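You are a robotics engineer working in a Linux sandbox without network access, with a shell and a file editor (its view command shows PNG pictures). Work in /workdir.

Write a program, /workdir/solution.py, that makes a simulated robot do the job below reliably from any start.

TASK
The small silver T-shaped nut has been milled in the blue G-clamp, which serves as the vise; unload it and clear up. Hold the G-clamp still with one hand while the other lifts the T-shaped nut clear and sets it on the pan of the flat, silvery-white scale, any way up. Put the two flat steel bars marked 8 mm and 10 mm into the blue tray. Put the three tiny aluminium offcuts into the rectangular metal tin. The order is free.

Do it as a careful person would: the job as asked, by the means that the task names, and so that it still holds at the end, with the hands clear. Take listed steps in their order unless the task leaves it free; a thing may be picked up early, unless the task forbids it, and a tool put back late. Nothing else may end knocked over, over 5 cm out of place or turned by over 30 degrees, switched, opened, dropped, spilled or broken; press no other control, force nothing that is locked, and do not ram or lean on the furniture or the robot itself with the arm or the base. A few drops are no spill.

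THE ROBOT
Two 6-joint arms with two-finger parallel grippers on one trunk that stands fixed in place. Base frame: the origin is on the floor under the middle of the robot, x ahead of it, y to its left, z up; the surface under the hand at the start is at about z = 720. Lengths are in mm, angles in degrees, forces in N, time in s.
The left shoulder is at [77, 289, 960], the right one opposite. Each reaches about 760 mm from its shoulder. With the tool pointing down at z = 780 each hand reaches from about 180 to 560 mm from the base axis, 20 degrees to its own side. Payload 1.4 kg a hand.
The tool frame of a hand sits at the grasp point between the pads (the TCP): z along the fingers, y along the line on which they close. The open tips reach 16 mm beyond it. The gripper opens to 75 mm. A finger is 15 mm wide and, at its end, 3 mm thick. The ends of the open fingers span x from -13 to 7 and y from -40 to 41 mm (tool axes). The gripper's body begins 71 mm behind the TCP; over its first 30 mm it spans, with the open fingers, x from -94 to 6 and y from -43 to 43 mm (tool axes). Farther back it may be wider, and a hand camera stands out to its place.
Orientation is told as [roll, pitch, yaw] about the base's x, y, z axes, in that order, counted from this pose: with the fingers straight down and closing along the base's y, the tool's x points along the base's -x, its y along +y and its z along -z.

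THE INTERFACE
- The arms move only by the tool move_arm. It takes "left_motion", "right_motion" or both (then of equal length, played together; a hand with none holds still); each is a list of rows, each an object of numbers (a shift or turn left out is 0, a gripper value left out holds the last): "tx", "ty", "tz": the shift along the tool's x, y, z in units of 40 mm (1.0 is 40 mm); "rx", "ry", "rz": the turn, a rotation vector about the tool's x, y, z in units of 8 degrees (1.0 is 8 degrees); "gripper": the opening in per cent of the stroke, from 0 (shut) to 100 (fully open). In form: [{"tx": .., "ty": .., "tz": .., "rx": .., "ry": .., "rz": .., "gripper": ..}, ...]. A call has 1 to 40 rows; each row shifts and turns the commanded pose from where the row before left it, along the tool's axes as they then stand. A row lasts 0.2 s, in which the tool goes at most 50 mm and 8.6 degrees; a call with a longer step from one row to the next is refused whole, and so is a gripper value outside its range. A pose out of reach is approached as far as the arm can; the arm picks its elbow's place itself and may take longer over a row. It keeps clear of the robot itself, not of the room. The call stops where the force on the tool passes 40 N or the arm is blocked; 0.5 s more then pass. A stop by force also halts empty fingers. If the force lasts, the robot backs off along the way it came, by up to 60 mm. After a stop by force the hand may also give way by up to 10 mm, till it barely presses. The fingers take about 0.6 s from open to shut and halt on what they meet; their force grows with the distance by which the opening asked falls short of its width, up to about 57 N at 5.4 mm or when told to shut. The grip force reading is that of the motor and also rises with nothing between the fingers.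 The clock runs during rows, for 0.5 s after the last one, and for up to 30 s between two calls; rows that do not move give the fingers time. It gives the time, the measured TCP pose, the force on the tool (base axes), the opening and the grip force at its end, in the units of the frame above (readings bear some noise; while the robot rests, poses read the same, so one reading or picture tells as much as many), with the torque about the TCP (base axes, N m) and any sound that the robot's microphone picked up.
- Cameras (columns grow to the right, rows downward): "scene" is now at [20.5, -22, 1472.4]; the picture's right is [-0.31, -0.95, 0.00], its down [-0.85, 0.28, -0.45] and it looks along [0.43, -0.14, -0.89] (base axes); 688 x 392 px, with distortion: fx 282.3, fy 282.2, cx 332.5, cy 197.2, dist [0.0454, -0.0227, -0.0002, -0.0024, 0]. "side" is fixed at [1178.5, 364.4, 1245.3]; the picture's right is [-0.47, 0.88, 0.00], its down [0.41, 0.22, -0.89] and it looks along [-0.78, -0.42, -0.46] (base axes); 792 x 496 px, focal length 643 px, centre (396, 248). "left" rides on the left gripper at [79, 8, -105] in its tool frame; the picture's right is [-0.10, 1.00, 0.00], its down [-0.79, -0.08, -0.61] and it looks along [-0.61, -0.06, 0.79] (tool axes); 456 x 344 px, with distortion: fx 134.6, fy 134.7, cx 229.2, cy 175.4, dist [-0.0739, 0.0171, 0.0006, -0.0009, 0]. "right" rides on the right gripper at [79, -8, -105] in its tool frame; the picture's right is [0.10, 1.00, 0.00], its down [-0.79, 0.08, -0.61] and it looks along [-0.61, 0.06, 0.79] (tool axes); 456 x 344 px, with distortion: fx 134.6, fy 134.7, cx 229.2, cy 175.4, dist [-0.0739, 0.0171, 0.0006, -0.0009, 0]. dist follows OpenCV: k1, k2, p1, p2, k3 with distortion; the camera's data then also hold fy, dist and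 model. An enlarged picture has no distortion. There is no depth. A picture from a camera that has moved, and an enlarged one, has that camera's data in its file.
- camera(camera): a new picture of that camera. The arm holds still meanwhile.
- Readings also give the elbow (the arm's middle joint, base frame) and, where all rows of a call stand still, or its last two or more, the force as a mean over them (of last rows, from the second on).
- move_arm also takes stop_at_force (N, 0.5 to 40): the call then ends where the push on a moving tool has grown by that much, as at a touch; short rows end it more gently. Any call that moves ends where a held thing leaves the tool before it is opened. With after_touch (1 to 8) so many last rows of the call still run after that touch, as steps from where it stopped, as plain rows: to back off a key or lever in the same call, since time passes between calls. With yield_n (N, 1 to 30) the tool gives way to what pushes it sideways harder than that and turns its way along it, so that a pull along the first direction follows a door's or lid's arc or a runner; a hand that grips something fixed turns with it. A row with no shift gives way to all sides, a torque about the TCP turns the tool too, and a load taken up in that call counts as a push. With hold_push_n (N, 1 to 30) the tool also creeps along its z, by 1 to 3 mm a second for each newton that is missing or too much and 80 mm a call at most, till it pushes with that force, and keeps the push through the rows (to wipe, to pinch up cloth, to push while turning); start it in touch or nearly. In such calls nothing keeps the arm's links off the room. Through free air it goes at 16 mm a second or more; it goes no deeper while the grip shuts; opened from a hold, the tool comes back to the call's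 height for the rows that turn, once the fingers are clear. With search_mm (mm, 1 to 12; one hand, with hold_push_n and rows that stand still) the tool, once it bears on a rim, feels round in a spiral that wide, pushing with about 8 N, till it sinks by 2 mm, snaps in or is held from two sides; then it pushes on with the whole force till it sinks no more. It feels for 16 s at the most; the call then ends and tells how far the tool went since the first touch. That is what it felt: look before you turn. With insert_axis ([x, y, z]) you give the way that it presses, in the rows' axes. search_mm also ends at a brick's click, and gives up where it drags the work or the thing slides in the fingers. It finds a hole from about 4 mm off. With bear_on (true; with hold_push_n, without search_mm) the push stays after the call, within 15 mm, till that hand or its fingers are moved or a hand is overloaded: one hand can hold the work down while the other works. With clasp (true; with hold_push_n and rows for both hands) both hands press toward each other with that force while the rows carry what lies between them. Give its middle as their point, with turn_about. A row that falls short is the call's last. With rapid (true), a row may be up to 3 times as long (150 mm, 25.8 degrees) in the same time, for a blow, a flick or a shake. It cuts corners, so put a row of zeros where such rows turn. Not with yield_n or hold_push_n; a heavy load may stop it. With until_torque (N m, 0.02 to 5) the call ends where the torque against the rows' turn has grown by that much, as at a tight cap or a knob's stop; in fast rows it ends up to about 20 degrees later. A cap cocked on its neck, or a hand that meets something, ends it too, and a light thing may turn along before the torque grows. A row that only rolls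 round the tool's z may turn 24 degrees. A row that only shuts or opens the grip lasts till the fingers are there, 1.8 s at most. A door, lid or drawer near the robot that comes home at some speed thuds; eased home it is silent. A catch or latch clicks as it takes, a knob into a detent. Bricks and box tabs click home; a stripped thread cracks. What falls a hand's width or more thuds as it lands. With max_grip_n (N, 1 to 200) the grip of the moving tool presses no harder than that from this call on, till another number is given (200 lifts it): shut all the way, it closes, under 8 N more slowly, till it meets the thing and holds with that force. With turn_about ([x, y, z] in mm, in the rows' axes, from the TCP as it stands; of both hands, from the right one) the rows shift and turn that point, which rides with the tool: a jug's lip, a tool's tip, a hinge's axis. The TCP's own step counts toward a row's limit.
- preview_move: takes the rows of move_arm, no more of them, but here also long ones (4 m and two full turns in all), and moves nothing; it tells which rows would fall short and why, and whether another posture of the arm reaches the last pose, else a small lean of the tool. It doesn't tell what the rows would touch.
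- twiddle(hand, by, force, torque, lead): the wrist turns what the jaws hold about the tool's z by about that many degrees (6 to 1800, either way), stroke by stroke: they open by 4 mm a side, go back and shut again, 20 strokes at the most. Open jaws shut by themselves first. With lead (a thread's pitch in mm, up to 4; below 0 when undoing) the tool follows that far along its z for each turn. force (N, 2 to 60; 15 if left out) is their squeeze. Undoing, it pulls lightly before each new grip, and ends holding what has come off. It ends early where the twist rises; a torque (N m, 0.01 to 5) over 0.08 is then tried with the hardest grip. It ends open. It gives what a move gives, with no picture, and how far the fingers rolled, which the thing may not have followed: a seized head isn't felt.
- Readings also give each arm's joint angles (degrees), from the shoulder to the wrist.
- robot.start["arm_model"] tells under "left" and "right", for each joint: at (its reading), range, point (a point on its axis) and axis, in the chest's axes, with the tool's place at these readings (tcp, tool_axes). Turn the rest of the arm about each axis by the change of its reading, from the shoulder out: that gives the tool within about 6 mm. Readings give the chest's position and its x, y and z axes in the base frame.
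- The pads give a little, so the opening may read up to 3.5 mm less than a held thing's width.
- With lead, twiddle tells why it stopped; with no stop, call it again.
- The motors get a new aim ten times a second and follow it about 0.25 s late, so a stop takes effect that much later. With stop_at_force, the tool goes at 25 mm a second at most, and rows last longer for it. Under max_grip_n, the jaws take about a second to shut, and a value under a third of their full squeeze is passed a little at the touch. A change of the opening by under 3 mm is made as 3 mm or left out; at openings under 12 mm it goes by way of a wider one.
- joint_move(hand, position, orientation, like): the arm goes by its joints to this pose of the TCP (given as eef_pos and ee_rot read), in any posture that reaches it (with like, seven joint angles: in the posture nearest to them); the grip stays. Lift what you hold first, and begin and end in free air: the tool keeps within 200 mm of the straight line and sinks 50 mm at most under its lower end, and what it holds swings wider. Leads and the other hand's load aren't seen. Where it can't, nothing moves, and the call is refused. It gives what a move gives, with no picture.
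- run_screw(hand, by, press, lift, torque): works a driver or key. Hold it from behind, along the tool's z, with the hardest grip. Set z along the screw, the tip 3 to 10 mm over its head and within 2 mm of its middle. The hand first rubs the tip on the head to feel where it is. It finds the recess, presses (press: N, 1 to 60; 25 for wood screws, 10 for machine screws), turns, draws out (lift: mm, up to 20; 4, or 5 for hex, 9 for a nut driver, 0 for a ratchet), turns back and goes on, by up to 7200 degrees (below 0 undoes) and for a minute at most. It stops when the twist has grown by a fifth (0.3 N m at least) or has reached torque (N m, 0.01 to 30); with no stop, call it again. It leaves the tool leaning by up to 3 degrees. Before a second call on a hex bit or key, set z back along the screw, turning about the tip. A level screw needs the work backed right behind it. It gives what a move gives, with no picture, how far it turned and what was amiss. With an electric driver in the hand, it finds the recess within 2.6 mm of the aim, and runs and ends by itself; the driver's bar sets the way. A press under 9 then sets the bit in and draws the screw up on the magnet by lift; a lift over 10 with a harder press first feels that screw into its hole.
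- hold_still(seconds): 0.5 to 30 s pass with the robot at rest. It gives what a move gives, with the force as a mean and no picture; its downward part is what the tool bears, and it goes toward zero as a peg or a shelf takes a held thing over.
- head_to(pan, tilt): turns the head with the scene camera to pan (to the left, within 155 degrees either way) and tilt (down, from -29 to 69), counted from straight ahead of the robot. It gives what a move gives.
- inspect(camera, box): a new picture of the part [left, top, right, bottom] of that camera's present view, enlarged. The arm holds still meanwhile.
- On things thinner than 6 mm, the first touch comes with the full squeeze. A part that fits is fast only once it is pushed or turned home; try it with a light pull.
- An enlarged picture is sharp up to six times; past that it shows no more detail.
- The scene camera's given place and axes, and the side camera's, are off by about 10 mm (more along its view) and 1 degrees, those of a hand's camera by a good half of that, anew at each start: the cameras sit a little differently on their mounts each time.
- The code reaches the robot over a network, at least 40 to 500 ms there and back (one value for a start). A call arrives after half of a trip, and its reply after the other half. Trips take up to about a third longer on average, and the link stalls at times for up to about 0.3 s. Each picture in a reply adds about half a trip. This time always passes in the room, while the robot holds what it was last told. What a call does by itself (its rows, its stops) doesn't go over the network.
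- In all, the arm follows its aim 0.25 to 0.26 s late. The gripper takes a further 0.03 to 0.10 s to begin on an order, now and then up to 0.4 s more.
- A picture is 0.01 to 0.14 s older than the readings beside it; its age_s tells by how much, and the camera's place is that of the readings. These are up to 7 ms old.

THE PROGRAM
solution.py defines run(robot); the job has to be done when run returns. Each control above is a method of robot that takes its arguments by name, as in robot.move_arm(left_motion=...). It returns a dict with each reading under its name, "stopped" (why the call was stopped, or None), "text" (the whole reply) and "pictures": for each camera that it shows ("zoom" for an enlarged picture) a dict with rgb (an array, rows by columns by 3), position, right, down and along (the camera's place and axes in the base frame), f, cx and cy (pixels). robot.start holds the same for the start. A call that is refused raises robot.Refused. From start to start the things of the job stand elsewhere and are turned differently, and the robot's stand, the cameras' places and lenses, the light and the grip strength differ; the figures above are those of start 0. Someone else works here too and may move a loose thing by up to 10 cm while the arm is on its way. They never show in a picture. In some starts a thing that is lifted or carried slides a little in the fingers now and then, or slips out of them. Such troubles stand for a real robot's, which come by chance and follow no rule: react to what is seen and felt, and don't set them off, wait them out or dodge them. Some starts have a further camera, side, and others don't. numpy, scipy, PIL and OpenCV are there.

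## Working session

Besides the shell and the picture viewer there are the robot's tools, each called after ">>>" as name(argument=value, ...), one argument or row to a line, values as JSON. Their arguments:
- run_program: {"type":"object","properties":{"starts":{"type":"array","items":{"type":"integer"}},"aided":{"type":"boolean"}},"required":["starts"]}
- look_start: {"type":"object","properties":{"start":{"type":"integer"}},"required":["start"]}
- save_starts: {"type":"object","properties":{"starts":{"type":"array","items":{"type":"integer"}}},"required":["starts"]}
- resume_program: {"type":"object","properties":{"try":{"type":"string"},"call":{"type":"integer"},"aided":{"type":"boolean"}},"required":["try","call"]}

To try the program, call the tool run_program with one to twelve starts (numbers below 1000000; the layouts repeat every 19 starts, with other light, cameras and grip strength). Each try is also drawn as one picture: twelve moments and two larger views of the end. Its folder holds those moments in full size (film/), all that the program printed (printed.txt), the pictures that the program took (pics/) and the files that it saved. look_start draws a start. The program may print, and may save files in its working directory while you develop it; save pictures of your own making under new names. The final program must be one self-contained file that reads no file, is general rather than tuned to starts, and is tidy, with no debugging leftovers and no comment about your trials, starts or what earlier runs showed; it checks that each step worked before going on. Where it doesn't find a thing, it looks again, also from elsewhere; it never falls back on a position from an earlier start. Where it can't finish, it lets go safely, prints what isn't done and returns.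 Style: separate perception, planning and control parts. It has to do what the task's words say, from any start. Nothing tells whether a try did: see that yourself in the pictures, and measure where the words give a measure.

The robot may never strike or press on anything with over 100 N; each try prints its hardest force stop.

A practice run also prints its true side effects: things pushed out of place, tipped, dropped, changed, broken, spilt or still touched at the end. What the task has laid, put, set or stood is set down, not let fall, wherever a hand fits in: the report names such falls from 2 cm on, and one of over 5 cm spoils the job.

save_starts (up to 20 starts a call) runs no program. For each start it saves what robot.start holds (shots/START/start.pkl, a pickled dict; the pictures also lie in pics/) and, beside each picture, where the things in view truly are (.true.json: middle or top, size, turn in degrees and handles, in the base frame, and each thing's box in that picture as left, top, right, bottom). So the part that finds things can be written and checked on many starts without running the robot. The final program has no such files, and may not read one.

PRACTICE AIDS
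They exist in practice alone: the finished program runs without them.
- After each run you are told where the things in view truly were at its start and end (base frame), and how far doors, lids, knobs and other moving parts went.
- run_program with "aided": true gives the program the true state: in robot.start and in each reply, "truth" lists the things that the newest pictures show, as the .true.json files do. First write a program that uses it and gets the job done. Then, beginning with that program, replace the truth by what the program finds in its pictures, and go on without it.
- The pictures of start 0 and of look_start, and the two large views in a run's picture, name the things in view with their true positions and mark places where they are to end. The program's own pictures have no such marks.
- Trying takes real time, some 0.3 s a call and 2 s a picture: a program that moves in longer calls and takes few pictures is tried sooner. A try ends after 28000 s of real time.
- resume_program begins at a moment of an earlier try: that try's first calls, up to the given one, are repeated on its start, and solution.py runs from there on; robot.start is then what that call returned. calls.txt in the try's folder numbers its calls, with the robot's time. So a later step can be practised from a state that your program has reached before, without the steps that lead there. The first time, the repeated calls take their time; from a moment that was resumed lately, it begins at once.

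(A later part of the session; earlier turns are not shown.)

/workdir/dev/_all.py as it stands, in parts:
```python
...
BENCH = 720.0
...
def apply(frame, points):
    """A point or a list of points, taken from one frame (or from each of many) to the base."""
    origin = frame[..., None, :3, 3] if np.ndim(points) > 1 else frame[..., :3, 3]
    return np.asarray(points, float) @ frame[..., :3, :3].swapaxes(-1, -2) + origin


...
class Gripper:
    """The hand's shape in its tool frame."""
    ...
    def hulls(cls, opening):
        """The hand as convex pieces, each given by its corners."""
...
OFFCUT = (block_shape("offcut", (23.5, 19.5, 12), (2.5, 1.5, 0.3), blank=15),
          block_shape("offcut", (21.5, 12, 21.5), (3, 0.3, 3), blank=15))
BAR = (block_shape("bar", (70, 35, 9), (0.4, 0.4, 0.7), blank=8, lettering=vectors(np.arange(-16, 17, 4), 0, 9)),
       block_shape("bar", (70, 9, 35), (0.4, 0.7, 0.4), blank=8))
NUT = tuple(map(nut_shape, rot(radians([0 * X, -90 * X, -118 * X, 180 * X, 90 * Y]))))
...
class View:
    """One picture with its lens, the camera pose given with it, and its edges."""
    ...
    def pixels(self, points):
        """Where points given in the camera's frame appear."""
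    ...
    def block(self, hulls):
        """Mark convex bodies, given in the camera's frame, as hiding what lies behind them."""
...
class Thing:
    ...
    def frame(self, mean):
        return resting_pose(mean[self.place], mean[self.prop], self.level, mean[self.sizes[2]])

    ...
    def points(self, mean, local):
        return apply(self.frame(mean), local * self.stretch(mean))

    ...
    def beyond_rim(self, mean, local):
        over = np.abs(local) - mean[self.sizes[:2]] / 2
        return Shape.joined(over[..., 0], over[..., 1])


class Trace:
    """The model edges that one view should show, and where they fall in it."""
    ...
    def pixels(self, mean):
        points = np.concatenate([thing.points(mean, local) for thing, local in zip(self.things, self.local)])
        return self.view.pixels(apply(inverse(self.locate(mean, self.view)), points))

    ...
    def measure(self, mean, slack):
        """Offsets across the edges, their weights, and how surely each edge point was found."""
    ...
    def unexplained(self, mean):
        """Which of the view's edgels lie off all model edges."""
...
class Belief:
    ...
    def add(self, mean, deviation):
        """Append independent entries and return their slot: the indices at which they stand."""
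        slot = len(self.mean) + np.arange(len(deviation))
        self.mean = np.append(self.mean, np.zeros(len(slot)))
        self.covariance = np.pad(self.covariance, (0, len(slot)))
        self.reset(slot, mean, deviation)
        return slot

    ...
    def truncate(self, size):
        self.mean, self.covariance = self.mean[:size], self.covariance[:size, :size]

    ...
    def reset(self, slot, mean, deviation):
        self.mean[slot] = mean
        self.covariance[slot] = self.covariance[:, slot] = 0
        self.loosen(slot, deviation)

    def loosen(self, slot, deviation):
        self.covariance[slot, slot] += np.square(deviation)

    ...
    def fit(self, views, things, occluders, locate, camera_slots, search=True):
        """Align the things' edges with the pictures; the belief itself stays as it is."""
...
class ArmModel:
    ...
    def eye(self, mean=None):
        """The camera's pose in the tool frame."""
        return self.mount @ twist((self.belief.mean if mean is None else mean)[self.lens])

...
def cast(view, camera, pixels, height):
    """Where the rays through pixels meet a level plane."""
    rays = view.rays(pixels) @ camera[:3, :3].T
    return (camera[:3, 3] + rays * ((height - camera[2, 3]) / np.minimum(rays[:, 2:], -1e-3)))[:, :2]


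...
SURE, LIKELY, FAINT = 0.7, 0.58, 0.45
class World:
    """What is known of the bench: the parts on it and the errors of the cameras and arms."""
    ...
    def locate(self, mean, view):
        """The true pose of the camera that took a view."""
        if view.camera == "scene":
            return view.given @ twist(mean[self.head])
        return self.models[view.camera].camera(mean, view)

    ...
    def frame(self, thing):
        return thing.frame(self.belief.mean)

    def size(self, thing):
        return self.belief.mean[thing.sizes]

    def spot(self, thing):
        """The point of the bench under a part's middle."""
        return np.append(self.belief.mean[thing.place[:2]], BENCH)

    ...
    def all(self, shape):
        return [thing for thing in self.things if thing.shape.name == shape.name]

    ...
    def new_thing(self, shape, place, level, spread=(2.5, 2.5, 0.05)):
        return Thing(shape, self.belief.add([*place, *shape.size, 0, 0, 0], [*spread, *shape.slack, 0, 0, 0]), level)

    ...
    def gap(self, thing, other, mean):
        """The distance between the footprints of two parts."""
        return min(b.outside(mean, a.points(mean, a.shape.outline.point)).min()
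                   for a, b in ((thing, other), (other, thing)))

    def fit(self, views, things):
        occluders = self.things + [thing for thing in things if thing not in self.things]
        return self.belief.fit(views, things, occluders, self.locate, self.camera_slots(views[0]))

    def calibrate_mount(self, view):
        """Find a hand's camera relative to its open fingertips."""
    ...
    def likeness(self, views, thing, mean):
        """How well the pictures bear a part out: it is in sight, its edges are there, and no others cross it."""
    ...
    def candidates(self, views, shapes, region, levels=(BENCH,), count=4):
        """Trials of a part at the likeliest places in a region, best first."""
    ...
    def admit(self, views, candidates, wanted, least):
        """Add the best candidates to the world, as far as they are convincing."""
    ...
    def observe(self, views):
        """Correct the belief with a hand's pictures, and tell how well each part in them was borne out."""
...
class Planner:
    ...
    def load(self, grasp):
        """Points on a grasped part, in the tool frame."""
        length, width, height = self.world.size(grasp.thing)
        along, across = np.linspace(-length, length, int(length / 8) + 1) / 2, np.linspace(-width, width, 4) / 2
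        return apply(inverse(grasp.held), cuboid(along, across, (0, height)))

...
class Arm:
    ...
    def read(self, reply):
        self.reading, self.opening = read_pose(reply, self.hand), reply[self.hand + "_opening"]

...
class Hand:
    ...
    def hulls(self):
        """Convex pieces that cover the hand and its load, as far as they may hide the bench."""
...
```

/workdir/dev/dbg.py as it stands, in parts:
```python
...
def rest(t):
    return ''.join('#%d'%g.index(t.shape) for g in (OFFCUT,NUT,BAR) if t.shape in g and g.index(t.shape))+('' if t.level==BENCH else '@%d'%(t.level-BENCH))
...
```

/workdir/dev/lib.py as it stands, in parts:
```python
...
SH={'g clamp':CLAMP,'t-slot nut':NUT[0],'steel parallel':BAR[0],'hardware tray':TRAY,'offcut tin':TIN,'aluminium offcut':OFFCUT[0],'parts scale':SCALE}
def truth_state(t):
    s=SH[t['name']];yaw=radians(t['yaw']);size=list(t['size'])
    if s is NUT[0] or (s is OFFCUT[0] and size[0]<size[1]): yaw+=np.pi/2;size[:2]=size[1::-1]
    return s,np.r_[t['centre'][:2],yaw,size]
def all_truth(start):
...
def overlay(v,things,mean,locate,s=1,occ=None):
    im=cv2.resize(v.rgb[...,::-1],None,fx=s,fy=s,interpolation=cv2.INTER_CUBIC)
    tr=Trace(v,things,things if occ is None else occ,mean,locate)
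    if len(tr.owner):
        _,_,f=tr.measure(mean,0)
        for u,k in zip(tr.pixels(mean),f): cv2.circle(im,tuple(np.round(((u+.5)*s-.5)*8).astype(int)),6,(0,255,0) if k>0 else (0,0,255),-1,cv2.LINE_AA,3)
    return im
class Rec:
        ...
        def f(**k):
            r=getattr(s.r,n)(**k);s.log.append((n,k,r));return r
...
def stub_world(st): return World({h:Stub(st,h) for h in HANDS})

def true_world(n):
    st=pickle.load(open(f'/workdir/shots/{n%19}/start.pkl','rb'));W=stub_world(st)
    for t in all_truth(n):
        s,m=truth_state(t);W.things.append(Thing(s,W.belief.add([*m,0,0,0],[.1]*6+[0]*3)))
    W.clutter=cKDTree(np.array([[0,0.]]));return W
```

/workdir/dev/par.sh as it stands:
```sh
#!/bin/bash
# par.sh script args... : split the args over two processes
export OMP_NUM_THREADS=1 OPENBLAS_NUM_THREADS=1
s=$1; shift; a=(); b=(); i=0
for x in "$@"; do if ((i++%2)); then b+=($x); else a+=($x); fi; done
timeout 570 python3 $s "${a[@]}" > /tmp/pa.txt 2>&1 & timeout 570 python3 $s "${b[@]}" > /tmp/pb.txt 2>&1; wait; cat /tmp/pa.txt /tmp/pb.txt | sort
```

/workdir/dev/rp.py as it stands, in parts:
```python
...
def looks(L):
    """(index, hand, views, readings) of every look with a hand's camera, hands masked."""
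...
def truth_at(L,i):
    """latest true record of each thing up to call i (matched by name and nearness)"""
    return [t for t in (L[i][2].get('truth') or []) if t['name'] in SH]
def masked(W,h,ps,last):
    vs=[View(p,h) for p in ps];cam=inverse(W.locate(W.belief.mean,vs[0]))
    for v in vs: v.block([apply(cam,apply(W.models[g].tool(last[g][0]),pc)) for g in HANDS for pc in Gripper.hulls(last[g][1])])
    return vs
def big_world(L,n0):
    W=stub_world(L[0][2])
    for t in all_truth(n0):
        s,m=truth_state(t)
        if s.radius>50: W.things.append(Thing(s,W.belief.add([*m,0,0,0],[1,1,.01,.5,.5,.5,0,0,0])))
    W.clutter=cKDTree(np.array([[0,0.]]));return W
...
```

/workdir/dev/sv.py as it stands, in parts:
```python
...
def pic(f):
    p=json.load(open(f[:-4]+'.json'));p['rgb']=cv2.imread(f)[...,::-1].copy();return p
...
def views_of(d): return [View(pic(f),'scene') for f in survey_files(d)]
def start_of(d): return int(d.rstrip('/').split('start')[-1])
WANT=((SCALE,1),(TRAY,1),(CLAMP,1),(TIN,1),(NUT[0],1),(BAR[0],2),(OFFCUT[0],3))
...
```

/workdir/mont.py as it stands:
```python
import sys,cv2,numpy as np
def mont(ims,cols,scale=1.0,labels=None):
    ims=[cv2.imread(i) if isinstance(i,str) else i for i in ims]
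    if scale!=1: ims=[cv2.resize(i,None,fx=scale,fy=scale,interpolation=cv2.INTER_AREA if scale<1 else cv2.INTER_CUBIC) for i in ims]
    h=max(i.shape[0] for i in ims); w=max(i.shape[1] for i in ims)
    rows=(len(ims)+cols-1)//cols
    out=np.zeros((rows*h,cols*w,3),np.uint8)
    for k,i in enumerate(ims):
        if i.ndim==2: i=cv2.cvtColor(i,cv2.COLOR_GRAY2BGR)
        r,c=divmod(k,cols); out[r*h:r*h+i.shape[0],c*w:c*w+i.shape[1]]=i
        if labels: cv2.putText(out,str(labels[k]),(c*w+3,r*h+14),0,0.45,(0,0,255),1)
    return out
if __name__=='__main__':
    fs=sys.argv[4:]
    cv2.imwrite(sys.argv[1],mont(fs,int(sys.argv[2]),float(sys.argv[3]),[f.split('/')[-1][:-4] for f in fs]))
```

View /tmp/a.jpg

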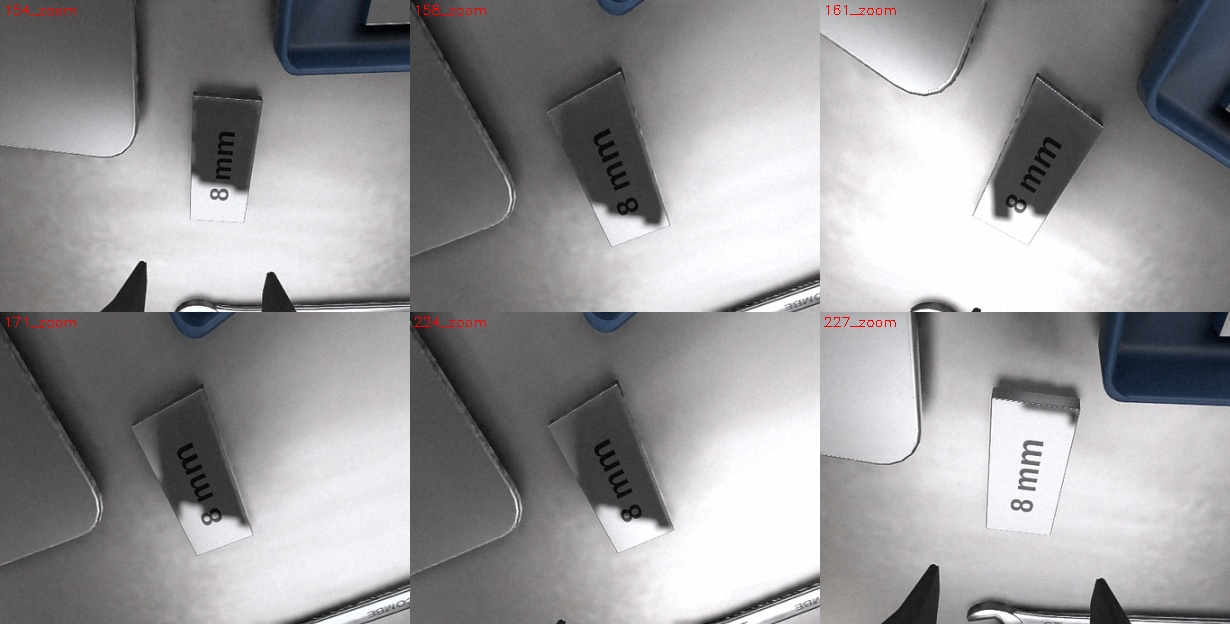

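```bash
cd /workdir; cat dev/rp.py; cat > dev/b1.py <<'E'
from sv import *
d='runs/026_start3010';n=3010
W=true_world(n);W.belief.loosen(np.concatenate([t.place for t in W.things]),[3,3,.02]*len(W.things))
W.calibrate_mount(View(pic(d+'/pics/008_zoom.png'),'right'))
def look(*ids,op=51):
    vs=[View(pic(d+'/pics/%03d_zoom.png'%i),'right') for i in ids];m=W.models['right']
    for v in vs: v.block([apply(inverse(m.eye()),h) for h in Gripper.hulls(op)])
    return vs
for ids in ((29,30),(32,33),(36,37)): W.observe(look(*ids,op=75))
bar=min(W.all(BAR[0]),key=lambda t:np.linalg.norm(W.spot(t)[:2]-(546,-281)))
ims=[]
for ids in ((153,154),(157,158),(160,161),(170,171),(173,174),(223,224),(226,227)):
    vs=look(*ids);f=W.observe(vs);m=W.belief.mean
    print(ids,'support %.2f like %.2f'%(f.support[bar],W.likeness(vs,bar,m)),[round(W.likeness([v],bar,m),2) for v in vs])
    e=vs[1].rgb.copy();p=np.round(vs[1].points).astype(int);e[p[:,1],p[:,0]]=(255,255,0);vs[1].rgb=e
    u=vs[1].pixels(apply(inverse(W.locate(m,vs[1])),W.spot(bar))).astype(int)*2
    ims.append(overlay(vs[1],W.things,m,W.locate,2)[max(u[1]-230,0):u[1]+230,max(u[0]-190,0):u[0]+190])
cv2.imwrite('/tmp/a.jpg',mont(ims[:3],3))
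E
python3 dev/b1.py
```

```text
from lib import *
def looks(L):
    """(index, hand, views, readings) of every look with a hand's camera, hands masked."""
    out=[];last={h:(read_pose(L[0][2],h),75.) for h in HANDS};i=1;T=L[0][2].get('truth')
    while i<len(L):
        n,k,r=L[i]
        if 'left_eef_pos' in r: last={h:(read_pose(r,h),r[h+'_opening']) for h in HANDS}
        if n=='inspect' and k['camera'] in HANDS:
            ps=[]
            while i<len(L) and L[i][0]=='inspect' and L[i][1]['camera']==k['camera']: ps.append(L[i][2]['pictures']['zoom']);i+=1
            out.append((i-1,k['camera'],ps,dict(last)))
        else: i+=1
    return out
def truth_at(L,i):
    """latest true record of each thing up to call i (matched by name and nearness)"""
    return [t for t in (L[i][2].get('truth') or []) if t['name'] in SH]
def masked(W,h,ps,last):
    vs=[View(p,h) for p in ps];cam=inverse(W.locate(W.belief.mean,vs[0]))
    for v in vs: v.block([apply(cam,apply(W.models[g].tool(last[g][0]),pc)) for g in HANDS for pc in Gripper.hulls(last[g][1])])
    return vs
def big_world(L,n0):
    W=stub_world(L[0][2])
    for t in all_truth(n0):
        s,m=truth_state(t)
        if s.radius>50: W.things.append(Thing(s,W.belief.add([*m,0,0,0],[1,1,.01,.5,.5,.5,0,0,0])))
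    W.clutter=cKDTree(np.array([[0,0.]]));return W
def calibrated(run,upto):
    L=load(run);n0=int(run.split('start')[1]);W=big_world(L,n0)
    for i,h,ps,last in looks(L):
        if i<10: W.calibrate_mount(View(ps[0],h));continue
        if i>upto: break
        if i<48 or i>upto-25:
            vs=masked(W,h,ps,last);W.observe(vs)
    return L,W,vs
def parts_of(W,views,thing,mean):
    shape=thing.shape;out=[]
    for view in views:
        trace=Trace(view,[thing],W.things+[thing],mean,W.locate)
        if not len(trace.owner): continue
        f=np.bincount(trace.axis,trace.measure(mean,0)[2],3);s=np.bincount(trace.axis,trace.share,3)
        depth=thing.outside(mean,cast(view,W.locate(mean,view),view.points[trace.unexplained(mean)],thing.level+mean[thing.slot[5]]))
        out.append('found %s of %s stray %d len %d'%(f.round(),s.round(),np.count_nonzero((depth<6)&(depth>-shape.blank)),(trace.share*trace.blur).sum()/shape.blur*shape.spacing))
    return out
def crop(W,v,thing,mean,r=60,s=3):
    u=v.pixels(apply(inverse(W.locate(mean,v)),thing.frame(mean)[:3,3]+6*Z)).astype(int);u=np.clip(u,0,v.size-1)
    e=View.__new__(View);e.__dict__=dict(v.__dict__);e.rgb=edgeim(v)[...,::-1]
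    ims=[overlay(v,[thing],mean,W.locate,s,W.things+[thing]),cv2.resize(edgeim(v),None,fx=s,fy=s,interpolation=cv2.INTER_NEAREST)]
    return np.vstack([np.pad(im,((r*s,r*s),(r*s,r*s),(0,0)))[u[1]*s:(u[1]+2*r)*s,u[0]*s:(u[0]+2*r)*s] for im in ims])
if __name__=='__main__':
    run,upto=sys.argv[1],int(sys.argv[2]);L,W,vs=calibrated(run,upto);pt=np.array([float(x) for x in sys.argv[3:5]]);shapes={'o':OFFCUT,'n':NUT,'b':BAR}[sys.argv[5]]
    C=W.candidates(vs,shapes,pt+np.array([[-60],[60]]),[BENCH,BENCH+4,BENCH+18])
    for c in C[:4]: print(round(c.likeness,2),shapes.index(c.thing.shape),c.thing.level,c.place,c.fit.mean[c.thing.slot],parts_of(W,vs,c.thing,c.fit.mean))
    cv2.imwrite('v/a.png',np.hstack([crop(W,v,c.thing,c.fit.mean) for c in C[:2] for v in vs]))
(153, 154) support 0.87 like 0.65 [np.float64(0.67), np.float64(0.67)]
(157, 158) support 0.87 like 0.63 [np.float64(0.6), np.float64(0.68)]
(160, 161) support 0.82 like 0.45 [np.float64(0.59), np.float64(0.41)]
(170, 171) support 0.82 like 0.57 [np.float64(0.7), np.float64(0.47)]
(173, 174) support 0.89 like 0.48 [np.float64(0.6), np.float64(0.47)]
(223, 224) support 0.90 like 0.82 [np.float64(0.77), np.float64(0.86)]
(226, 227) support 0.94 like 0.91 [np.float64(0.88), np.float64(0.94)]
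```

View /tmp/a.jpg

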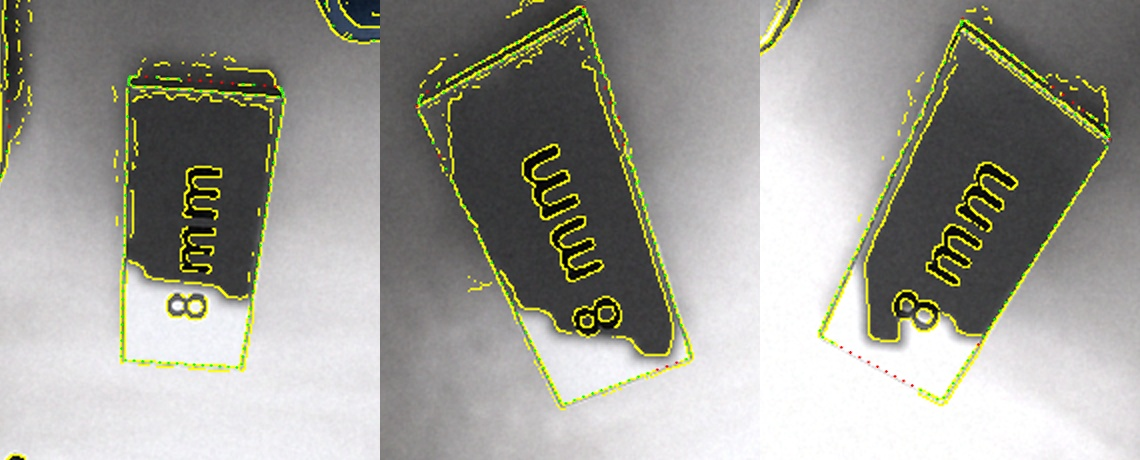

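```bash
cd /workdir; mkdir -p /tmp/lk; cat > dev/lk.py <<'E'
# likeness components of true and false candidates in hand views
from rp import *
COMP={}
def comps(self,views,thing,mean):
    shape, top = thing.shape, mean[thing.sizes[2]]
    near = [other for other in self.things if other is not thing and self.gap(thing, other, mean) < 40]
    (found, shown), foreign, length, in_sight, strip = np.zeros((2, 3)), np.zeros(6), 1, False, 0
    for view in views:
        trace = Trace(view, [thing] + near, self.things + [thing], mean, self.locate)
        own, in_sight = trace.owner == 0, in_sight | trace.seen[0]
        if own.any():
            found += np.bincount(trace.axis[own], trace.measure(mean, 0)[2][own], 3)
            shown += np.bincount(trace.axis[own], trace.share[own], 3)
            length += (trace.share * trace.blur)[own].sum() / shape.blur * shape.spacing
            camera = inverse(thing.frame(mean)) @ self.locate(mean, view)
            un=trace.unexplained(mean)
            spots = cast(view, camera, view.points[un], top);b=thing.beyond_rim(mean, spots)
            foreign[:3] += np.histogram(b, [-1e3, -shape.blank, 0, 6])[0]
            foreign[3:] += np.histogram(b[view.strengths[un]>0.25], [-1e3, -shape.blank, 0, 6])[0]
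            strip+=np.count_nonzero((np.abs(spots)<(23,6)).all(1))
    return np.r_[found.sum()/max(shown.sum(),1),(found[:2]/np.maximum(shown[:2],6)).min(),foreign/length,strip/length,np.mean(in_sight)]
_l=World.likeness
def lk(s,views,thing,mean):
    COMP[id(thing)]=comps(s,views,thing,mean);return _l(s,views,thing,mean)
World.likeness=lk
for d in sys.argv[1:]:
    d=d.split('/')[-1]
    if os.path.exists(f'/tmp/lk/{d}.pkl'): continue
    L=load(d);n0=int(d.split('start')[1]);W=big_world(L,n0);big=list(W.things);out=[]
    for i,h,ps,last in looks(L):
        if i<10: W.calibrate_mount(View(ps[0],h));continue
        if len(ps)<2: continue
        T=[t for t in truth_at(L,i)+truth_at(L,i-1) if 'centre' in t];T=list({(t['name'],tuple(t['centre'])):t for t in T}.values())
        for t in T:
            s,m=truth_state(t)
            for b in big:
                if b.shape is s and np.linalg.norm(W.belief.mean[b.place[:2]]-m[:2])>2.5: W.belief.reset(b.place,m[:3],[1,1,.01])
        W.things=list(big);vs=masked(W,h,ps,last);W.observe(vs);n=len(W.belief.mean)
        v=vs[1];pt=cast(v,W.locate(W.belief.mean,v),v.size[None]/2.,BENCH)[0]
        for shapes in (BAR,OFFCUT,NUT):
            tr=[t for t in T if SH[t['name']].name==shapes[0].name]
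            if shapes is not BAR and not any(np.linalg.norm(t['centre'][:2]-pt)<40 for t in tr) and i%4: continue
            W.things=list(big)
            for t in T:
                s,m=truth_state(t)
                if not s.large and s.name!=shapes[0].name and not t.get('tilt') and t['foot_top_z'][0]<740: W.things.append(W.new_thing(s,m[:3],{720:720.,724:724.,738:738.}.get(round(t['foot_top_z'][0]),720.),(1,1,.02)))
            for c in W.candidates(vs,shapes[:1],pt+np.array([[-110],[110]]),[720.,724.,738.] if shapes is NUT else [720.,724.]):
                if c.fit is None: continue
                p=c.fit.mean[c.thing.place];ds=[np.linalg.norm(p[:2]-t['centre'][:2]) for t in tr]+[999];k=int(np.argmin(ds));t=(tr+[None])[k]
                per=90 if shapes is OFFCUT else 180
                good=ds[k]<4 and abs(t['foot_top_z'][0]-c.thing.level)<2.5 and not t.get('tilt') and abs((degrees(p[2]-truth_state(t)[1][2])+per/2)%per-per/2)<6
                out.append((d,i,shapes[0].name,good,ds[k],np.linalg.norm(p[:2]-pt),c.likeness,COMP[id(c.thing)],p,c.thing.level))
            W.belief.truncate(n)
    pickle.dump(out,open(f'/tmp/lk/{d}.pkl','wb'));print(d,len(out),flush=True)
E
export OMP_NUM_THREADS=1 OPENBLAS_NUM_THREADS=1; time timeout 560 python3 dev/lk.py runs/025_start2036
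```

```text
025_start2036 188
real	0m34.584s
user	0m34.436s
sys	0m0.136s
```

```bash
cd /workdir; bash dev/par.sh dev/lk.py runs/025_start* runs/022_start* runs/021_start* runs/020_start* runs/019_start* runs/024_start* 2>&1 | tr '\n' ';' | cut -c1-900
```

```text
019_start2001 188;019_start2004 210;019_start2006 211;020_start2014 188;020_start2016 221;020_start2023 233;020_start2026 404;020_start2029 223;020_start2032 219;021_start2015 202;021_start2017 189;021_start2018 208;021_start2019 203;021_start2020 180;021_start2045 246;022_start2021 189;022_start2026 195;022_start2039 177;022_start2042 245;022_start2051 197;022_start2064 213;025_start2037 176;025_start2038 247;025_start2040 213;025_start2041 211;025_start2043 222;
```

```bash
cd /workdir; cat > dev/lk2.py <<'E'
import pickle,glob,numpy as np
np.set_printoptions(precision=2,suppress=True,linewidth=190)
R=[r for f in sorted(glob.glob('/tmp/lk/*.pkl')) for r in pickle.load(open(f,'rb'))]
def sets(name): return [r for r in R if r[2]==name and r[3] and r[5]<45],[r for r in R if r[2]==name and r[4]>30]
if __name__=='__main__':
  for name in('bar','offcut','nut'):
    T,F=sets(name)
    print(name,len(T),len(F),'true pct',np.percentile([r[6] for r in T],[0,1,5,20,50]),'false',np.percentile([r[6] for r in F],[50,90,99,99.8,100]))
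    for r in sorted(T,key=lambda r:r[6])[:7]: print(' T',r[0][-4:],r[1],'%.2f'%r[6],r[7],r[9])
    for r in sorted(F,key=lambda r:-r[6])[:6]: print(' F',r[0][-4:],r[1],'%.2f'%r[6],r[7],r[8][:2].round(),r[9])
E
python3 dev/lk2.py
```

```text
bar 124 2871 true pct [0.05 0.37 0.59 0.74 0.88] false [0.05 0.35 0.54 0.6  0.67]
 T 2026 146 0.05 [0.43 0.21 0.41 0.27 0.3  0.39 0.19 0.19 0.3  0.58] 720.0
 T 2023 108 0.35 [0.74 0.5  0.42 0.31 0.14 0.42 0.25 0.07 0.37 0.58] 720.0
 T 2006 109 0.43 [0.65 0.34 0.66 0.15 0.19 0.64 0.04 0.   0.61 0.58] 720.0
 T 2015 197 0.51 [0.65 0.34 0.62 0.12 0.03 0.62 0.05 0.03 0.56 0.58] 720.0
 T 2019 252 0.57 [0.93 0.86 0.83 0.27 0.45 0.83 0.19 0.3  0.79 0.58] 720.0
 T 2016 115 0.59 [0.85 0.67 0.49 0.24 0.07 0.49 0.24 0.   0.49 0.58] 720.0
 T 2042 107 0.59 [0.74 0.7  0.44 0.2  0.06 0.44 0.2  0.   0.44 0.58] 720.0
 F 2016 70 0.67 [0.81 0.67 0.21 0.12 0.28 0.05 0.04 0.19 0.1  0.51] [492. 194.] 720.0
 F 2021 41 0.67 [0.98 0.98 0.15 0.15 0.13 0.02 0.06 0.08 0.   0.22] [608. 219.] 720.0
 F 2001 44 0.65 [0.69 0.68 0.13 0.04 0.1  0.08 0.04 0.1  0.09 0.37] [ 555. -249.] 720.0
 F 2039 33 0.64 [0.62 0.62 0.05 0.01 0.03 0.03 0.01 0.03 0.04 0.45] [ 569. -231.] 720.0
 F 2020 33 0.63 [0.57 0.54 0.14 0.03 0.05 0.04 0.01 0.05 0.07 0.43] [ 567. -230.] 720.0
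 F 2018 106 0.60 [0.94 0.94 0.03 0.08 0.09 0.   0.   0.   0.   0.22] [653. 230.] 720.0
offcut 309 959 true pct [0.27 0.45 0.72 0.8  0.87] false [0.05 0.35 0.52 0.58 0.67]
 T 2051 67 0.27 [0.59 0.56 0.   0.21 0.14 0.   0.16 0.07 0.25 0.59] 720.0
 T 2020 51 0.36 [0.73 0.57 0.   0.18 0.25 0.   0.18 0.17 0.09 0.6 ] 720.0
 T 2016 90 0.42 [0.76 0.67 0.   0.15 0.34 0.   0.15 0.29 0.29 0.59] 724.0
 T 2041 47 0.45 [0.7  0.65 0.   0.15 0.12 0.   0.15 0.04 0.16 0.59] 720.0
 T 2015 134 0.48 [0.9  0.84 0.   0.11 0.27 0.   0.11 0.06 0.23 0.28] 724.0
 T 2043 38 0.48 [0.61 0.51 0.   0.   0.3  0.   0.   0.22 0.04 0.75] 720.0
 T 2064 86 0.52 [0.77 0.85 0.   0.15 0.33 0.   0.15 0.14 0.28 0.59] 724.0
 F 2041 152 0.67 [0.79 0.62 0.   0.   0.01 0.   0.   0.01 0.   0.4 ] [ 419. -136.] 720.0
 F 2032 64 0.58 [0.9  0.87 0.   0.08 0.   0.   0.02 0.   0.06 0.25] [433. 338.] 720.0
 F 2018 44 0.58 [0.57 0.6  0.   0.   0.03 0.   0.   0.03 0.01 0.57] [ 478. -185.] 720.0
 F 2023 148 0.57 [0.67 0.83 0.   0.02 0.14 0.   0.02 0.14 0.01 0.36] [463.  12.] 720.0
 F 2029 172 0.54 [0.57 0.54 0.   0.   0.05 0.   0.   0.01 0.02 0.61] [440.  25.] 720.0
 F 2026 200 0.54 [0.57 0.65 0.   0.04 0.03 0.   0.04 0.03 0.07 0.75] [781. 236.] 720.0
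nut 96 614 true pct [0.61 0.63 0.7  0.77 0.81] false [0.17 0.3  0.41 0.46 0.51]
 T 2038 263 0.61 [0.71 0.61 0.04 0.05 0.   0.   0.   0.   0.04 0.55] 738.0
 T 2043 245 0.63 [0.69 0.69 0.04 0.01 0.14 0.03 0.01 0.13 0.19 0.67] 720.0
 T 2043 230 0.68 [0.78 0.71 0.08 0.   0.22 0.05 0.   0.16 0.29 0.62] 720.0
 T 2037 184 0.70 [0.79 0.59 0.03 0.   0.05 0.01 0.   0.01 0.11 0.67] 738.0
 T 2018 300 0.70 [0.78 0.74 0.02 0.02 0.11 0.02 0.02 0.07 0.06 0.72] 720.0
 T 2018 297 0.70 [0.74 0.73 0.02 0.01 0.07 0.01 0.01 0.05 0.01 0.72] 720.0
 T 2018 315 0.72 [0.81 0.75 0.03 0.01 0.17 0.01 0.01 0.17 0.03 0.56] 720.0
 F 2014 64 0.51 [0.95 0.94 0.11 0.01 0.2  0.02 0.   0.16 0.14 0.09] [612. 378.] 720.0
 F 2020 108 0.47 [0.48 0.48 0.03 0.   0.01 0.02 0.   0.   0.03 0.49] [404. 111.] 724.0
 F 2043 236 0.44 [0.71 0.75 0.1  0.03 0.11 0.04 0.03 0.06 0.06 0.23] [ 408. -221.] 720.0
 F 2023 148 0.43 [0.61 0.37 0.01 0.   0.04 0.01 0.   0.04 0.   0.37] [467.  -3.] 720.0
 F 2037 44 0.42 [0.5  0.32 0.   0.   0.01 0.   0.   0.   0.   0.55] [ 572. -227.] 720.0
 F 2018 315 0.42 [0.46 0.42 0.23 0.   0.05 0.22 0.   0.05 0.31 0.62] [ 538. -167.] 720.0
```

```bash
cd /workdir; mkdir -p /tmp/lh; python3 - <<'E'
s=open('dev/lk.py').read()
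head=s[s.index('COMP={}'):s.index('for d in sys.argv')]
open('dev/lh.py','w').write('from sv import *\n'+head+'''for d in sys.argv[1:]:
    n=start_of(d);o='/tmp/lh/%s.pkl'%d.split('/')[-1]
    if os.path.exists(o): continue
    W=stub_world(pickle.load(open(f'/workdir/shots/{n%19}/start.pkl','rb')));vs=views_of(d);T=all_truth(n);out=[];off=[]
    for sh,want in WANT:
        c=W.candidates(vs,[sh],World.REGION,count=3+2*want);C=[COMP.get(id(x.thing)) for x in c];f=W.admit(vs,c,want,SURE)
        tr=[t for t in T if SH[t['name']].name==sh.name]
        if sh.large: off+=[W.spot(t)[:2]-tr[0]['centre'][:2] for t in f];continue
        for x,k in zip(c,C):
            if x.fit is None: continue
            p=x.fit.mean[x.thing.place];ds=min(np.linalg.norm(p[:2]-np.mean(off,0)-t['centre'][:2]) for t in tr)
            out.append((d,0,sh.name,ds<9 and not any(r[2]==sh.name and r[3] and np.linalg.norm(r[8][:2]-p[:2])<20 for r in out),ds,0,x.likeness,k,p,720.))
    pickle.dump(out,open(o,'wb'))
''')
E
bash dev/par.sh dev/lh.py runs/026_start* runs/025_start* runs/022_start* runs/021_start* runs/020_start* runs/019_start* runs/024_start* | tail -5; ls /tmp/lh | wc -l; sed 's#/tmp/lk/#/tmp/lh/#' dev/lk2.py > dev/lh2.py; python3 dev/lh2.py | cut -c1-120
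```

```text
50
bar 100 243 true pct [0.6  0.62 0.76 0.86 0.95] false [0.23 0.46 0.6  0.79 0.95]
 T 2003 0 0.60 [0.55 0.3  0.46 0.   0.   0.46 0.   0.   0.44 0.71] 720.0
 T 3010 0 0.62 [0.64 0.31 0.62 0.03 0.01 0.62 0.   0.   0.59 0.7 ] 720.0
 T 2033 0 0.64 [0.53 0.46 0.24 0.   0.04 0.24 0.   0.04 0.23 0.75] 720.0
 T 2019 0 0.65 [0.72 0.38 0.77 0.   0.29 0.76 0.   0.   0.77 0.58] 720.0
 T 2011 0 0.69 [0.62 0.49 0.54 0.   0.09 0.54 0.   0.09 0.54 0.75] 720.0
 T 2021 0 0.76 [0.64 0.6  0.44 0.   0.04 0.44 0.   0.02 0.42 0.75] 720.0
 T 3002 0 0.76 [0.64 0.59 0.24 0.   0.01 0.24 0.   0.01 0.23 0.75] 720.0
 F 2040 0 0.95 [0.87 0.92 0.16 0.05 0.08 0.04 0.03 0.03 0.09 0.52] [593. 322.] 720.0
 F 2013 0 0.61 [0.68 0.64 0.24 0.07 0.38 0.18 0.02 0.33 0.15 0.75] [ 715. -637.] 720.0
 F 2037 0 0.60 [0.76 0.71 0.4  0.15 0.33 0.23 0.09 0.2  0.23 0.61] [ 809. -687.] 720.0
 F 3003 0 0.59 [0.69 0.71 0.46 0.15 0.19 0.46 0.15 0.11 0.34 0.58] [397.  48.] 720.0
 F 3005 0 0.59 [0.68 0.65 0.31 0.1  0.36 0.21 0.04 0.27 0.22 0.75] [ 804. -676.] 720.0
 F 2042 0 0.59 [0.65 0.63 0.21 0.1  0.22 0.2  0.07 0.2  0.13 0.75] [ 821. -691.] 720.0
offcut 145 291 true pct [0.73 0.74 0.79 0.86 0.91] false [0.22 0.44 0.58 0.67 0.68]
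 T 2018 0 0.73 [0.75 0.71 0.   0.   0.   0.   0.   0.   0.   0.75] 720.0
 T 2043 0 0.74 [0.78 0.67 0.   0.   0.   0.   0.   0.   0.02 0.75] 720.0
 T 2021 0 0.75 [0.79 0.69 0.   0.   0.   0.   0.   0.   0.   0.75] 720.0
 T 2019 0 0.77 [0.78 0.74 0.   0.   0.   0.   0.   0.   0.   0.75] 720.0
 T 3010 0 0.77 [0.81 0.71 0.   0.   0.   0.   0.   0.   0.01 0.75] 720.0
 T 2003 0 0.77 [0.85 0.67 0.   0.   0.   0.   0.   0.   0.01 0.75] 720.0
 T 3006 0 0.78 [0.8  0.75 0.   0.   0.   0.   0.   0.   0.04 0.75] 720.0
 F 2010 0 0.68 [0.76 0.62 0.   0.   0.07 0.   0.   0.06 0.04 0.55] [405. -15.] 720.0
 F 2005 0 0.66 [0.9  0.79 0.   0.1  0.23 0.   0.1  0.23 0.14 0.59] [764. 130.] 720.0
 F 2012 0 0.62 [0.72 0.79 0.   0.07 0.14 0.   0.07 0.14 0.25 0.75] [ 754. -288.] 720.0
 F 3007 0 0.57 [0.82 0.79 0.   0.11 0.29 0.   0.11 0.2  0.35 0.59] [784. 258.] 720.0
 F 3002 0 0.55 [0.8  0.71 0.   0.12 0.17 0.   0.12 0.16 0.27 0.59] [834. 256.] 720.0
 F 2005 0 0.55 [0.83 0.71 0.   0.11 0.26 0.   0.11 0.21 0.34 0.59] [762. 146.] 720.0
nut 50 199 true pct [0.76 0.76 0.77 0.8  0.84] false [0.35 0.48 0.56 0.58 0.59]
 T 2001 0 0.76 [0.79 0.74 0.01 0.   0.04 0.01 0.   0.04 0.04 0.72] 720.0
 T 2026 0 0.76 [0.79 0.76 0.01 0.   0.03 0.01 0.   0.03 0.06 0.73] 720.0
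 T 2043 0 0.77 [0.8  0.78 0.01 0.01 0.06 0.01 0.01 0.05 0.04 0.72] 720.0
 T 2020 0 0.77 [0.81 0.8  0.01 0.01 0.06 0.01 0.01 0.06 0.05 0.72] 720.0
 T 2045 0 0.77 [0.81 0.74 0.01 0.   0.03 0.01 0.   0.03 0.06 0.73] 720.0
 T 2026 0 0.77 [0.8  0.75 0.   0.   0.03 0.   0.   0.03 0.07 0.73] 720.0
 T 2039 0 0.78 [0.83 0.81 0.01 0.02 0.07 0.01 0.02 0.06 0.05 0.72] 720.0
 F 2001 0 0.59 [0.62 0.56 0.   0.   0.   0.   0.   0.   0.   0.71] [553.  24.] 720.0
 F 2035 0 0.57 [0.68 0.61 0.   0.   0.29 0.   0.   0.29 0.09 0.56] [821. 232.] 720.0
 F 2020 0 0.56 [0.58 0.52 0.   0.   0.   0.   0.   0.   0.   0.71] [563.  27.] 720.0
 F 3008 0 0.55 [0.58 0.51 0.   0.   0.   0.   0.   0.   0.   0.71] [571.  39.] 720.0
 F 3005 0 0.54 [0.67 0.57 0.   0.   0.3  0.   0.   0.3  0.1  0.56] [847. 216.] 720.0
 F 2014 0 0.54 [0.65 0.56 0.   0.   0.26 0.   0.   0.26 0.08 0.65] [854. 271.] 720.0
```

```bash
cd /workdir; grep -E "admit scene bar|TAKE bar|PRINT" runs/025_start2040/dbg.txt | cut -c1-170; cat > dev/b2.py <<'E'
from sv import *
d=sys.argv[1];n=start_of(d);W=stub_world(pickle.load(open(f'/workdir/shots/{n%19}/start.pkl','rb')));vs=views_of(d)
for sh,want in WANT:
    c=W.candidates(vs,[sh],World.REGION,count=3+2*want);W.admit(vs,c,want,SURE)
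pt=np.array([float(sys.argv[2]),float(sys.argv[3]),725]);ims=[]
for v in vs:
    u=v.pixels(apply(inverse(W.locate(W.belief.mean,v)),pt))
    if (u>0).all() and (u<v.size).all():
        u=(u*3).astype(int);s=np.s_[max(u[1]-200,0):u[1]+200,max(u[0]-250,0):u[0]+250]
        ims+=[overlay(v,W.things,W.belief.mean,W.locate,3)[s],cv2.resize(v.rgb[...,::-1],None,fx=3,fy=3)[s]]
cv2.imwrite('/tmp/a.jpg',mont(ims[:2],2))
E
python3 dev/b2.py runs/025_start2040 593 322
```

```text
[24 20s] admit scene bar want 2 cands 0.95 0.84 0.84 0.28 0.21 -> [592. 322.] [ 544. -259.](-0.0 26.0 4°)
[108 212s] TAKE bar right c0.0 l-17 r0 s0 m44 o58 w34
[130 260s] TAKE bar left c0.9 l-30 r0 s-1 m36 o57 w34
[133 267s] PRINT Setback: the bar is not where it was.
[154 279s] admit scene bar want 1 cands 0.88 0.46 0.28 0.08 -> [355.  15.](-8.2 1.2 0°)
[154 279s] TAKE bar right c0.0 l-16 r0 s0 m64 o58 w34
[212 441s] PRINT Done: 3 x offcut to the tin.
[212 441s] PRINT Done: 2 x bar to the tray.
[212 441s] PRINT Done: 1 x nut to the scale.
```

View /tmp/a.jpg

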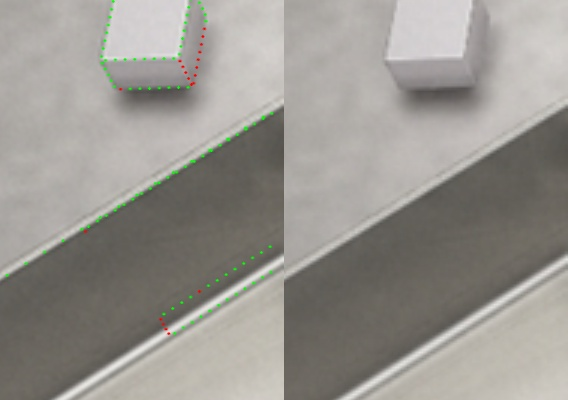

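```bash
cd /workdir; cat > /tmp/v.py <<'E'
import pickle,glob,numpy as np
np.set_printoptions(precision=2,suppress=True,linewidth=190)
for src in('lk','lh'):
    R=[r for f in sorted(glob.glob(f'/tmp/{src}/*.pkl')) for r in pickle.load(open(f,'rb')) if r[2]=='bar']
    T=np.array([r[7] for r in R if r[3] and r[5]<45]);F=np.array([r[7] for r in R if r[4]>40])
    def base(c): return .6*c[:,0]+.4*c[:,1]-.3*c[:,4]-np.maximum(.45-c[:,9],0)
    V={'now':lambda c:base(c)+np.minimum(c[:,2],.15)-1.3*c[:,3],
       'strip':lambda c:base(c)+.7*np.minimum(c[:,8],.4)-1.3*c[:,3],
       'strip+rest':lambda c:base(c)+.7*np.minimum(c[:,8],.4)-1.3*(c[:,3]+np.maximum(c[:,2]-c[:,8],0)),
       'strip+rest.9':lambda c:base(c)+.7*np.minimum(c[:,8],.4)-.9*(c[:,3]+np.maximum(c[:,2]-c[:,8],0)),
       'strip.9+rest':lambda c:base(c)+.9*np.minimum(c[:,8],.45)-1.3*(c[:,3]+np.maximum(c[:,2]-c[:,8],0)),
       'strip1+rest':lambda c:base(c)+np.minimum(c[:,8],.35)-1.3*(c[:,3]+np.maximum(c[:,2]-c[:,8],0))}
    for k,f in V.items(): print(src,'%-13s'%k,np.sort(f(T))[:8],np.sort(f(F))[::-1][:8])
E
python3 /tmp/v.py
```

```text
lk now           [0.05 0.35 0.43 0.51 0.57 0.59 0.59 0.6 ] [0.67 0.67 0.65 0.64 0.63 0.6  0.6  0.6 ]
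lk strip         [0.11 0.45 0.56 0.64 0.7  0.72 0.72 0.73] [0.65 0.62 0.61 0.6  0.6  0.59 0.59 0.59]
lk strip+rest    [-0.03  0.39  0.5   0.57  0.65  0.66  0.71  0.71] [0.61 0.59 0.58 0.57 0.57 0.56 0.55 0.55]
lk strip+rest.9  [0.12 0.53 0.58 0.64 0.76 0.76 0.77 0.78] [0.63 0.62 0.6  0.59 0.58 0.58 0.58 0.58]
lk strip.9+rest  [0.03 0.46 0.63 0.7  0.77 0.78 0.83 0.83] [0.64 0.62 0.6  0.6  0.59 0.58 0.57 0.57]
lk strip1+rest   [0.06 0.48 0.57 0.64 0.72 0.73 0.78 0.78] [0.68 0.62 0.62 0.59 0.58 0.57 0.57 0.56]
lh now           [0.6  0.62 0.64 0.65 0.69 0.76 0.76 0.77] [0.95 0.61 0.6  0.59 0.59 0.59 0.58 0.56]
lh strip         [0.65 0.73 0.75 0.77 0.78 0.82 0.89 0.9 ] [0.87 0.61 0.59 0.57 0.57 0.56 0.55 0.55]
lh strip+rest    [0.63 0.71 0.71 0.76 0.78 0.82 0.84 0.87] [0.78 0.51 0.47 0.45 0.42 0.39 0.38 0.38]
lh strip+rest.9  [0.64 0.72 0.73 0.76 0.78 0.82 0.87 0.88] [0.82 0.54 0.54 0.52 0.51 0.51 0.5  0.49]
lh strip.9+rest  [0.68 0.81 0.83 0.83 0.9  0.94 0.94 0.95] [0.8  0.51 0.51 0.48 0.45 0.43 0.42 0.41]
lh strip1+rest   [0.7  0.78 0.78 0.83 0.85 0.89 0.91 0.94] [0.8  0.53 0.51 0.49 0.46 0.46 0.44 0.44]
```

```bash
cd /workdir; cat > /tmp/fl.py <<'E'
import pickle,glob
for f in sorted(glob.glob('runs/0[12][0-9]_start*/log.pkl')):
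    if 'left the tool' not in open(f.replace('log.pkl','dbg.txt')).read() and '/023' not in f and '/024' not in f: continue
    try: L=pickle.load(open(f,'rb'))
    except Exception: continue
    seen=set()
    for i,(n,k,r) in enumerate(L):
        for t in r.get('truth') or []:
            if t['name']=='steel parallel' and t.get('tilt',0)>60 and n=='inspect' and t['tilt']//20 not in seen:
                seen.add(t['tilt']//20);print(f[5:18],i,k['camera'],t['centre'],t['tilt'])
E
python3 /tmp/fl.py 2>&1 | head; grep -h "DATA.*bar" runs/02[34]*/dbg.txt | grep -o "'tilt': [0-9]*" | sort | uniq -c
```

```text
019_start2010 216 scene [453.0, -154.0, 741.0] 90
023_start2022 152 right [487.0, -148.0, 724.0] 180
023_start2027 153 right [480.0, -250.0, 729.0] 173
023_start2028 269 right [332.0, -101.0, 725.0] 180
023_start2028 363 right [391.0, -200.0, 796.0] 178
023_start2030 329 right [447.0, -146.0, 725.0] 180
023_start2030 375 left [374.0, -216.0, 787.0] 177
024_start2034 123 right [503.0, -127.0, 725.0] 180
024_start2034 179 right [491.0, -33.0, 735.0] 165
024_start2035 166 right [-27.0, -525.0, 5.0] 180
     10 'tilt': 0
      2 'tilt': 11
      1 'tilt': 14
      1 'tilt': 15
      1 'tilt': 16
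      1 'tilt': 163
      1 'tilt': 164
      1 'tilt': 165
      1 'tilt': 17
      1 'tilt': 173
      4 'tilt': 180
      1 'tilt': 19
      1 'tilt': 22
      1 'tilt': 24
      1 'tilt': 26
      2 'tilt': 9
```

```bash
cd /workdir; python3 mont.py /tmp/a.jpg 1 0.6 runs/024_start2034/ob_123.jpg runs/023_start2028/ob_269.jpg; grep -A12 "^\[12[3-9] " runs/024_start2034/dbg.txt | grep -E "admit.*bar|verify" | cut -c1-140 | head -4
```

```text
[145 226s] admit scene bar want 2 cands 0.96 0.74 0.45 0.33 0.27 -> [ 599. -153.](3.6 2.5 0°) [ 509. -126.](5.9 1.0 0°)
[151 252s] verify bar  False (2.2 1.6 0°) rise 0 tilt 6[ WARN:0@0.013] global loadsave.cpp:275 findDecoder imread_('runs/024_start2034/ob_123.jpg'): can't open/read file: check file path/integrity
[ WARN:0@0.013] global loadsave.cpp:275 findDecoder imread_('runs/023_start2028/ob_269.jpg'): can't open/read file: check file path/integrity
Traceback (most recent call last):
  File "/workdir/mont.py", line 15, in <module>
    cv2.imwrite(sys.argv[1],mont(fs,int(sys.argv[2]),float(sys.argv[3]),[f.split('/')[-1][:-4] for f in fs]))
                            ~~~~^^^^^^^^^^^^^^^^^^^^^^^^^^^^^^^^^^^^^^^^^^^^^^^^^^^^^^^^^^^^^^^^^^^^^^^^^^^^
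  File "/workdir/mont.py", line 4, in mont
    if scale!=1: ims=[cv2.resize(i,None,fx=scale,fy=scale,interpolation=cv2.INTER_AREA if scale<1 else cv2.INTER_CUBIC) for i in ims]
                      ~~~~~~~~~~^^^^^^^^^^^^^^^^^^^^^^^^^^^^^^^^^^^^^^^^^^^^^^^^^^^^^^^^^^^^^^^^^^^^^^^^^^^^^^^^^^^^^^^
cv2.error: OpenCV(4.12.0) /io/opencv/modules/imgproc/src/resize.cpp:4208: error: (-215:Assertion failed) !ssize.empty() in function 'resize'
```

View /tmp/a.jpg

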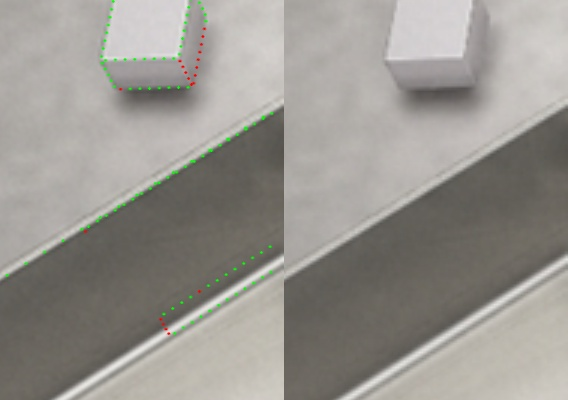

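```bash
cd /workdir; python3 mont.py /tmp/a.jpg 1 0.6 runs/024_start2034/ob_148.jpg runs/024_start2034/ob_151.jpg; grep -E "^\[1(4[6-9]|5[0-9]|6[0-9]) " runs/024_start2034/dbg.txt | grep -E "admit.*bar|verify|fallen" | cut -c1-140 | head -8
```

```text
[151 252s] verify bar  False (2.2 1.6 0°) rise 0 tilt 6
[154 257s] verify bar  True (3.5 0.2 0°) rise 0 tilt 0
[157 260s] admit right bar want 1 cands 0.89 0.34#1@4 0.29#1@4 0.26#1 -> [ 597. -155.](2.0 0.8 1°)
[163 271s] verify bar  True (2.0 0.1 1°) rise 0 tilt 0
```

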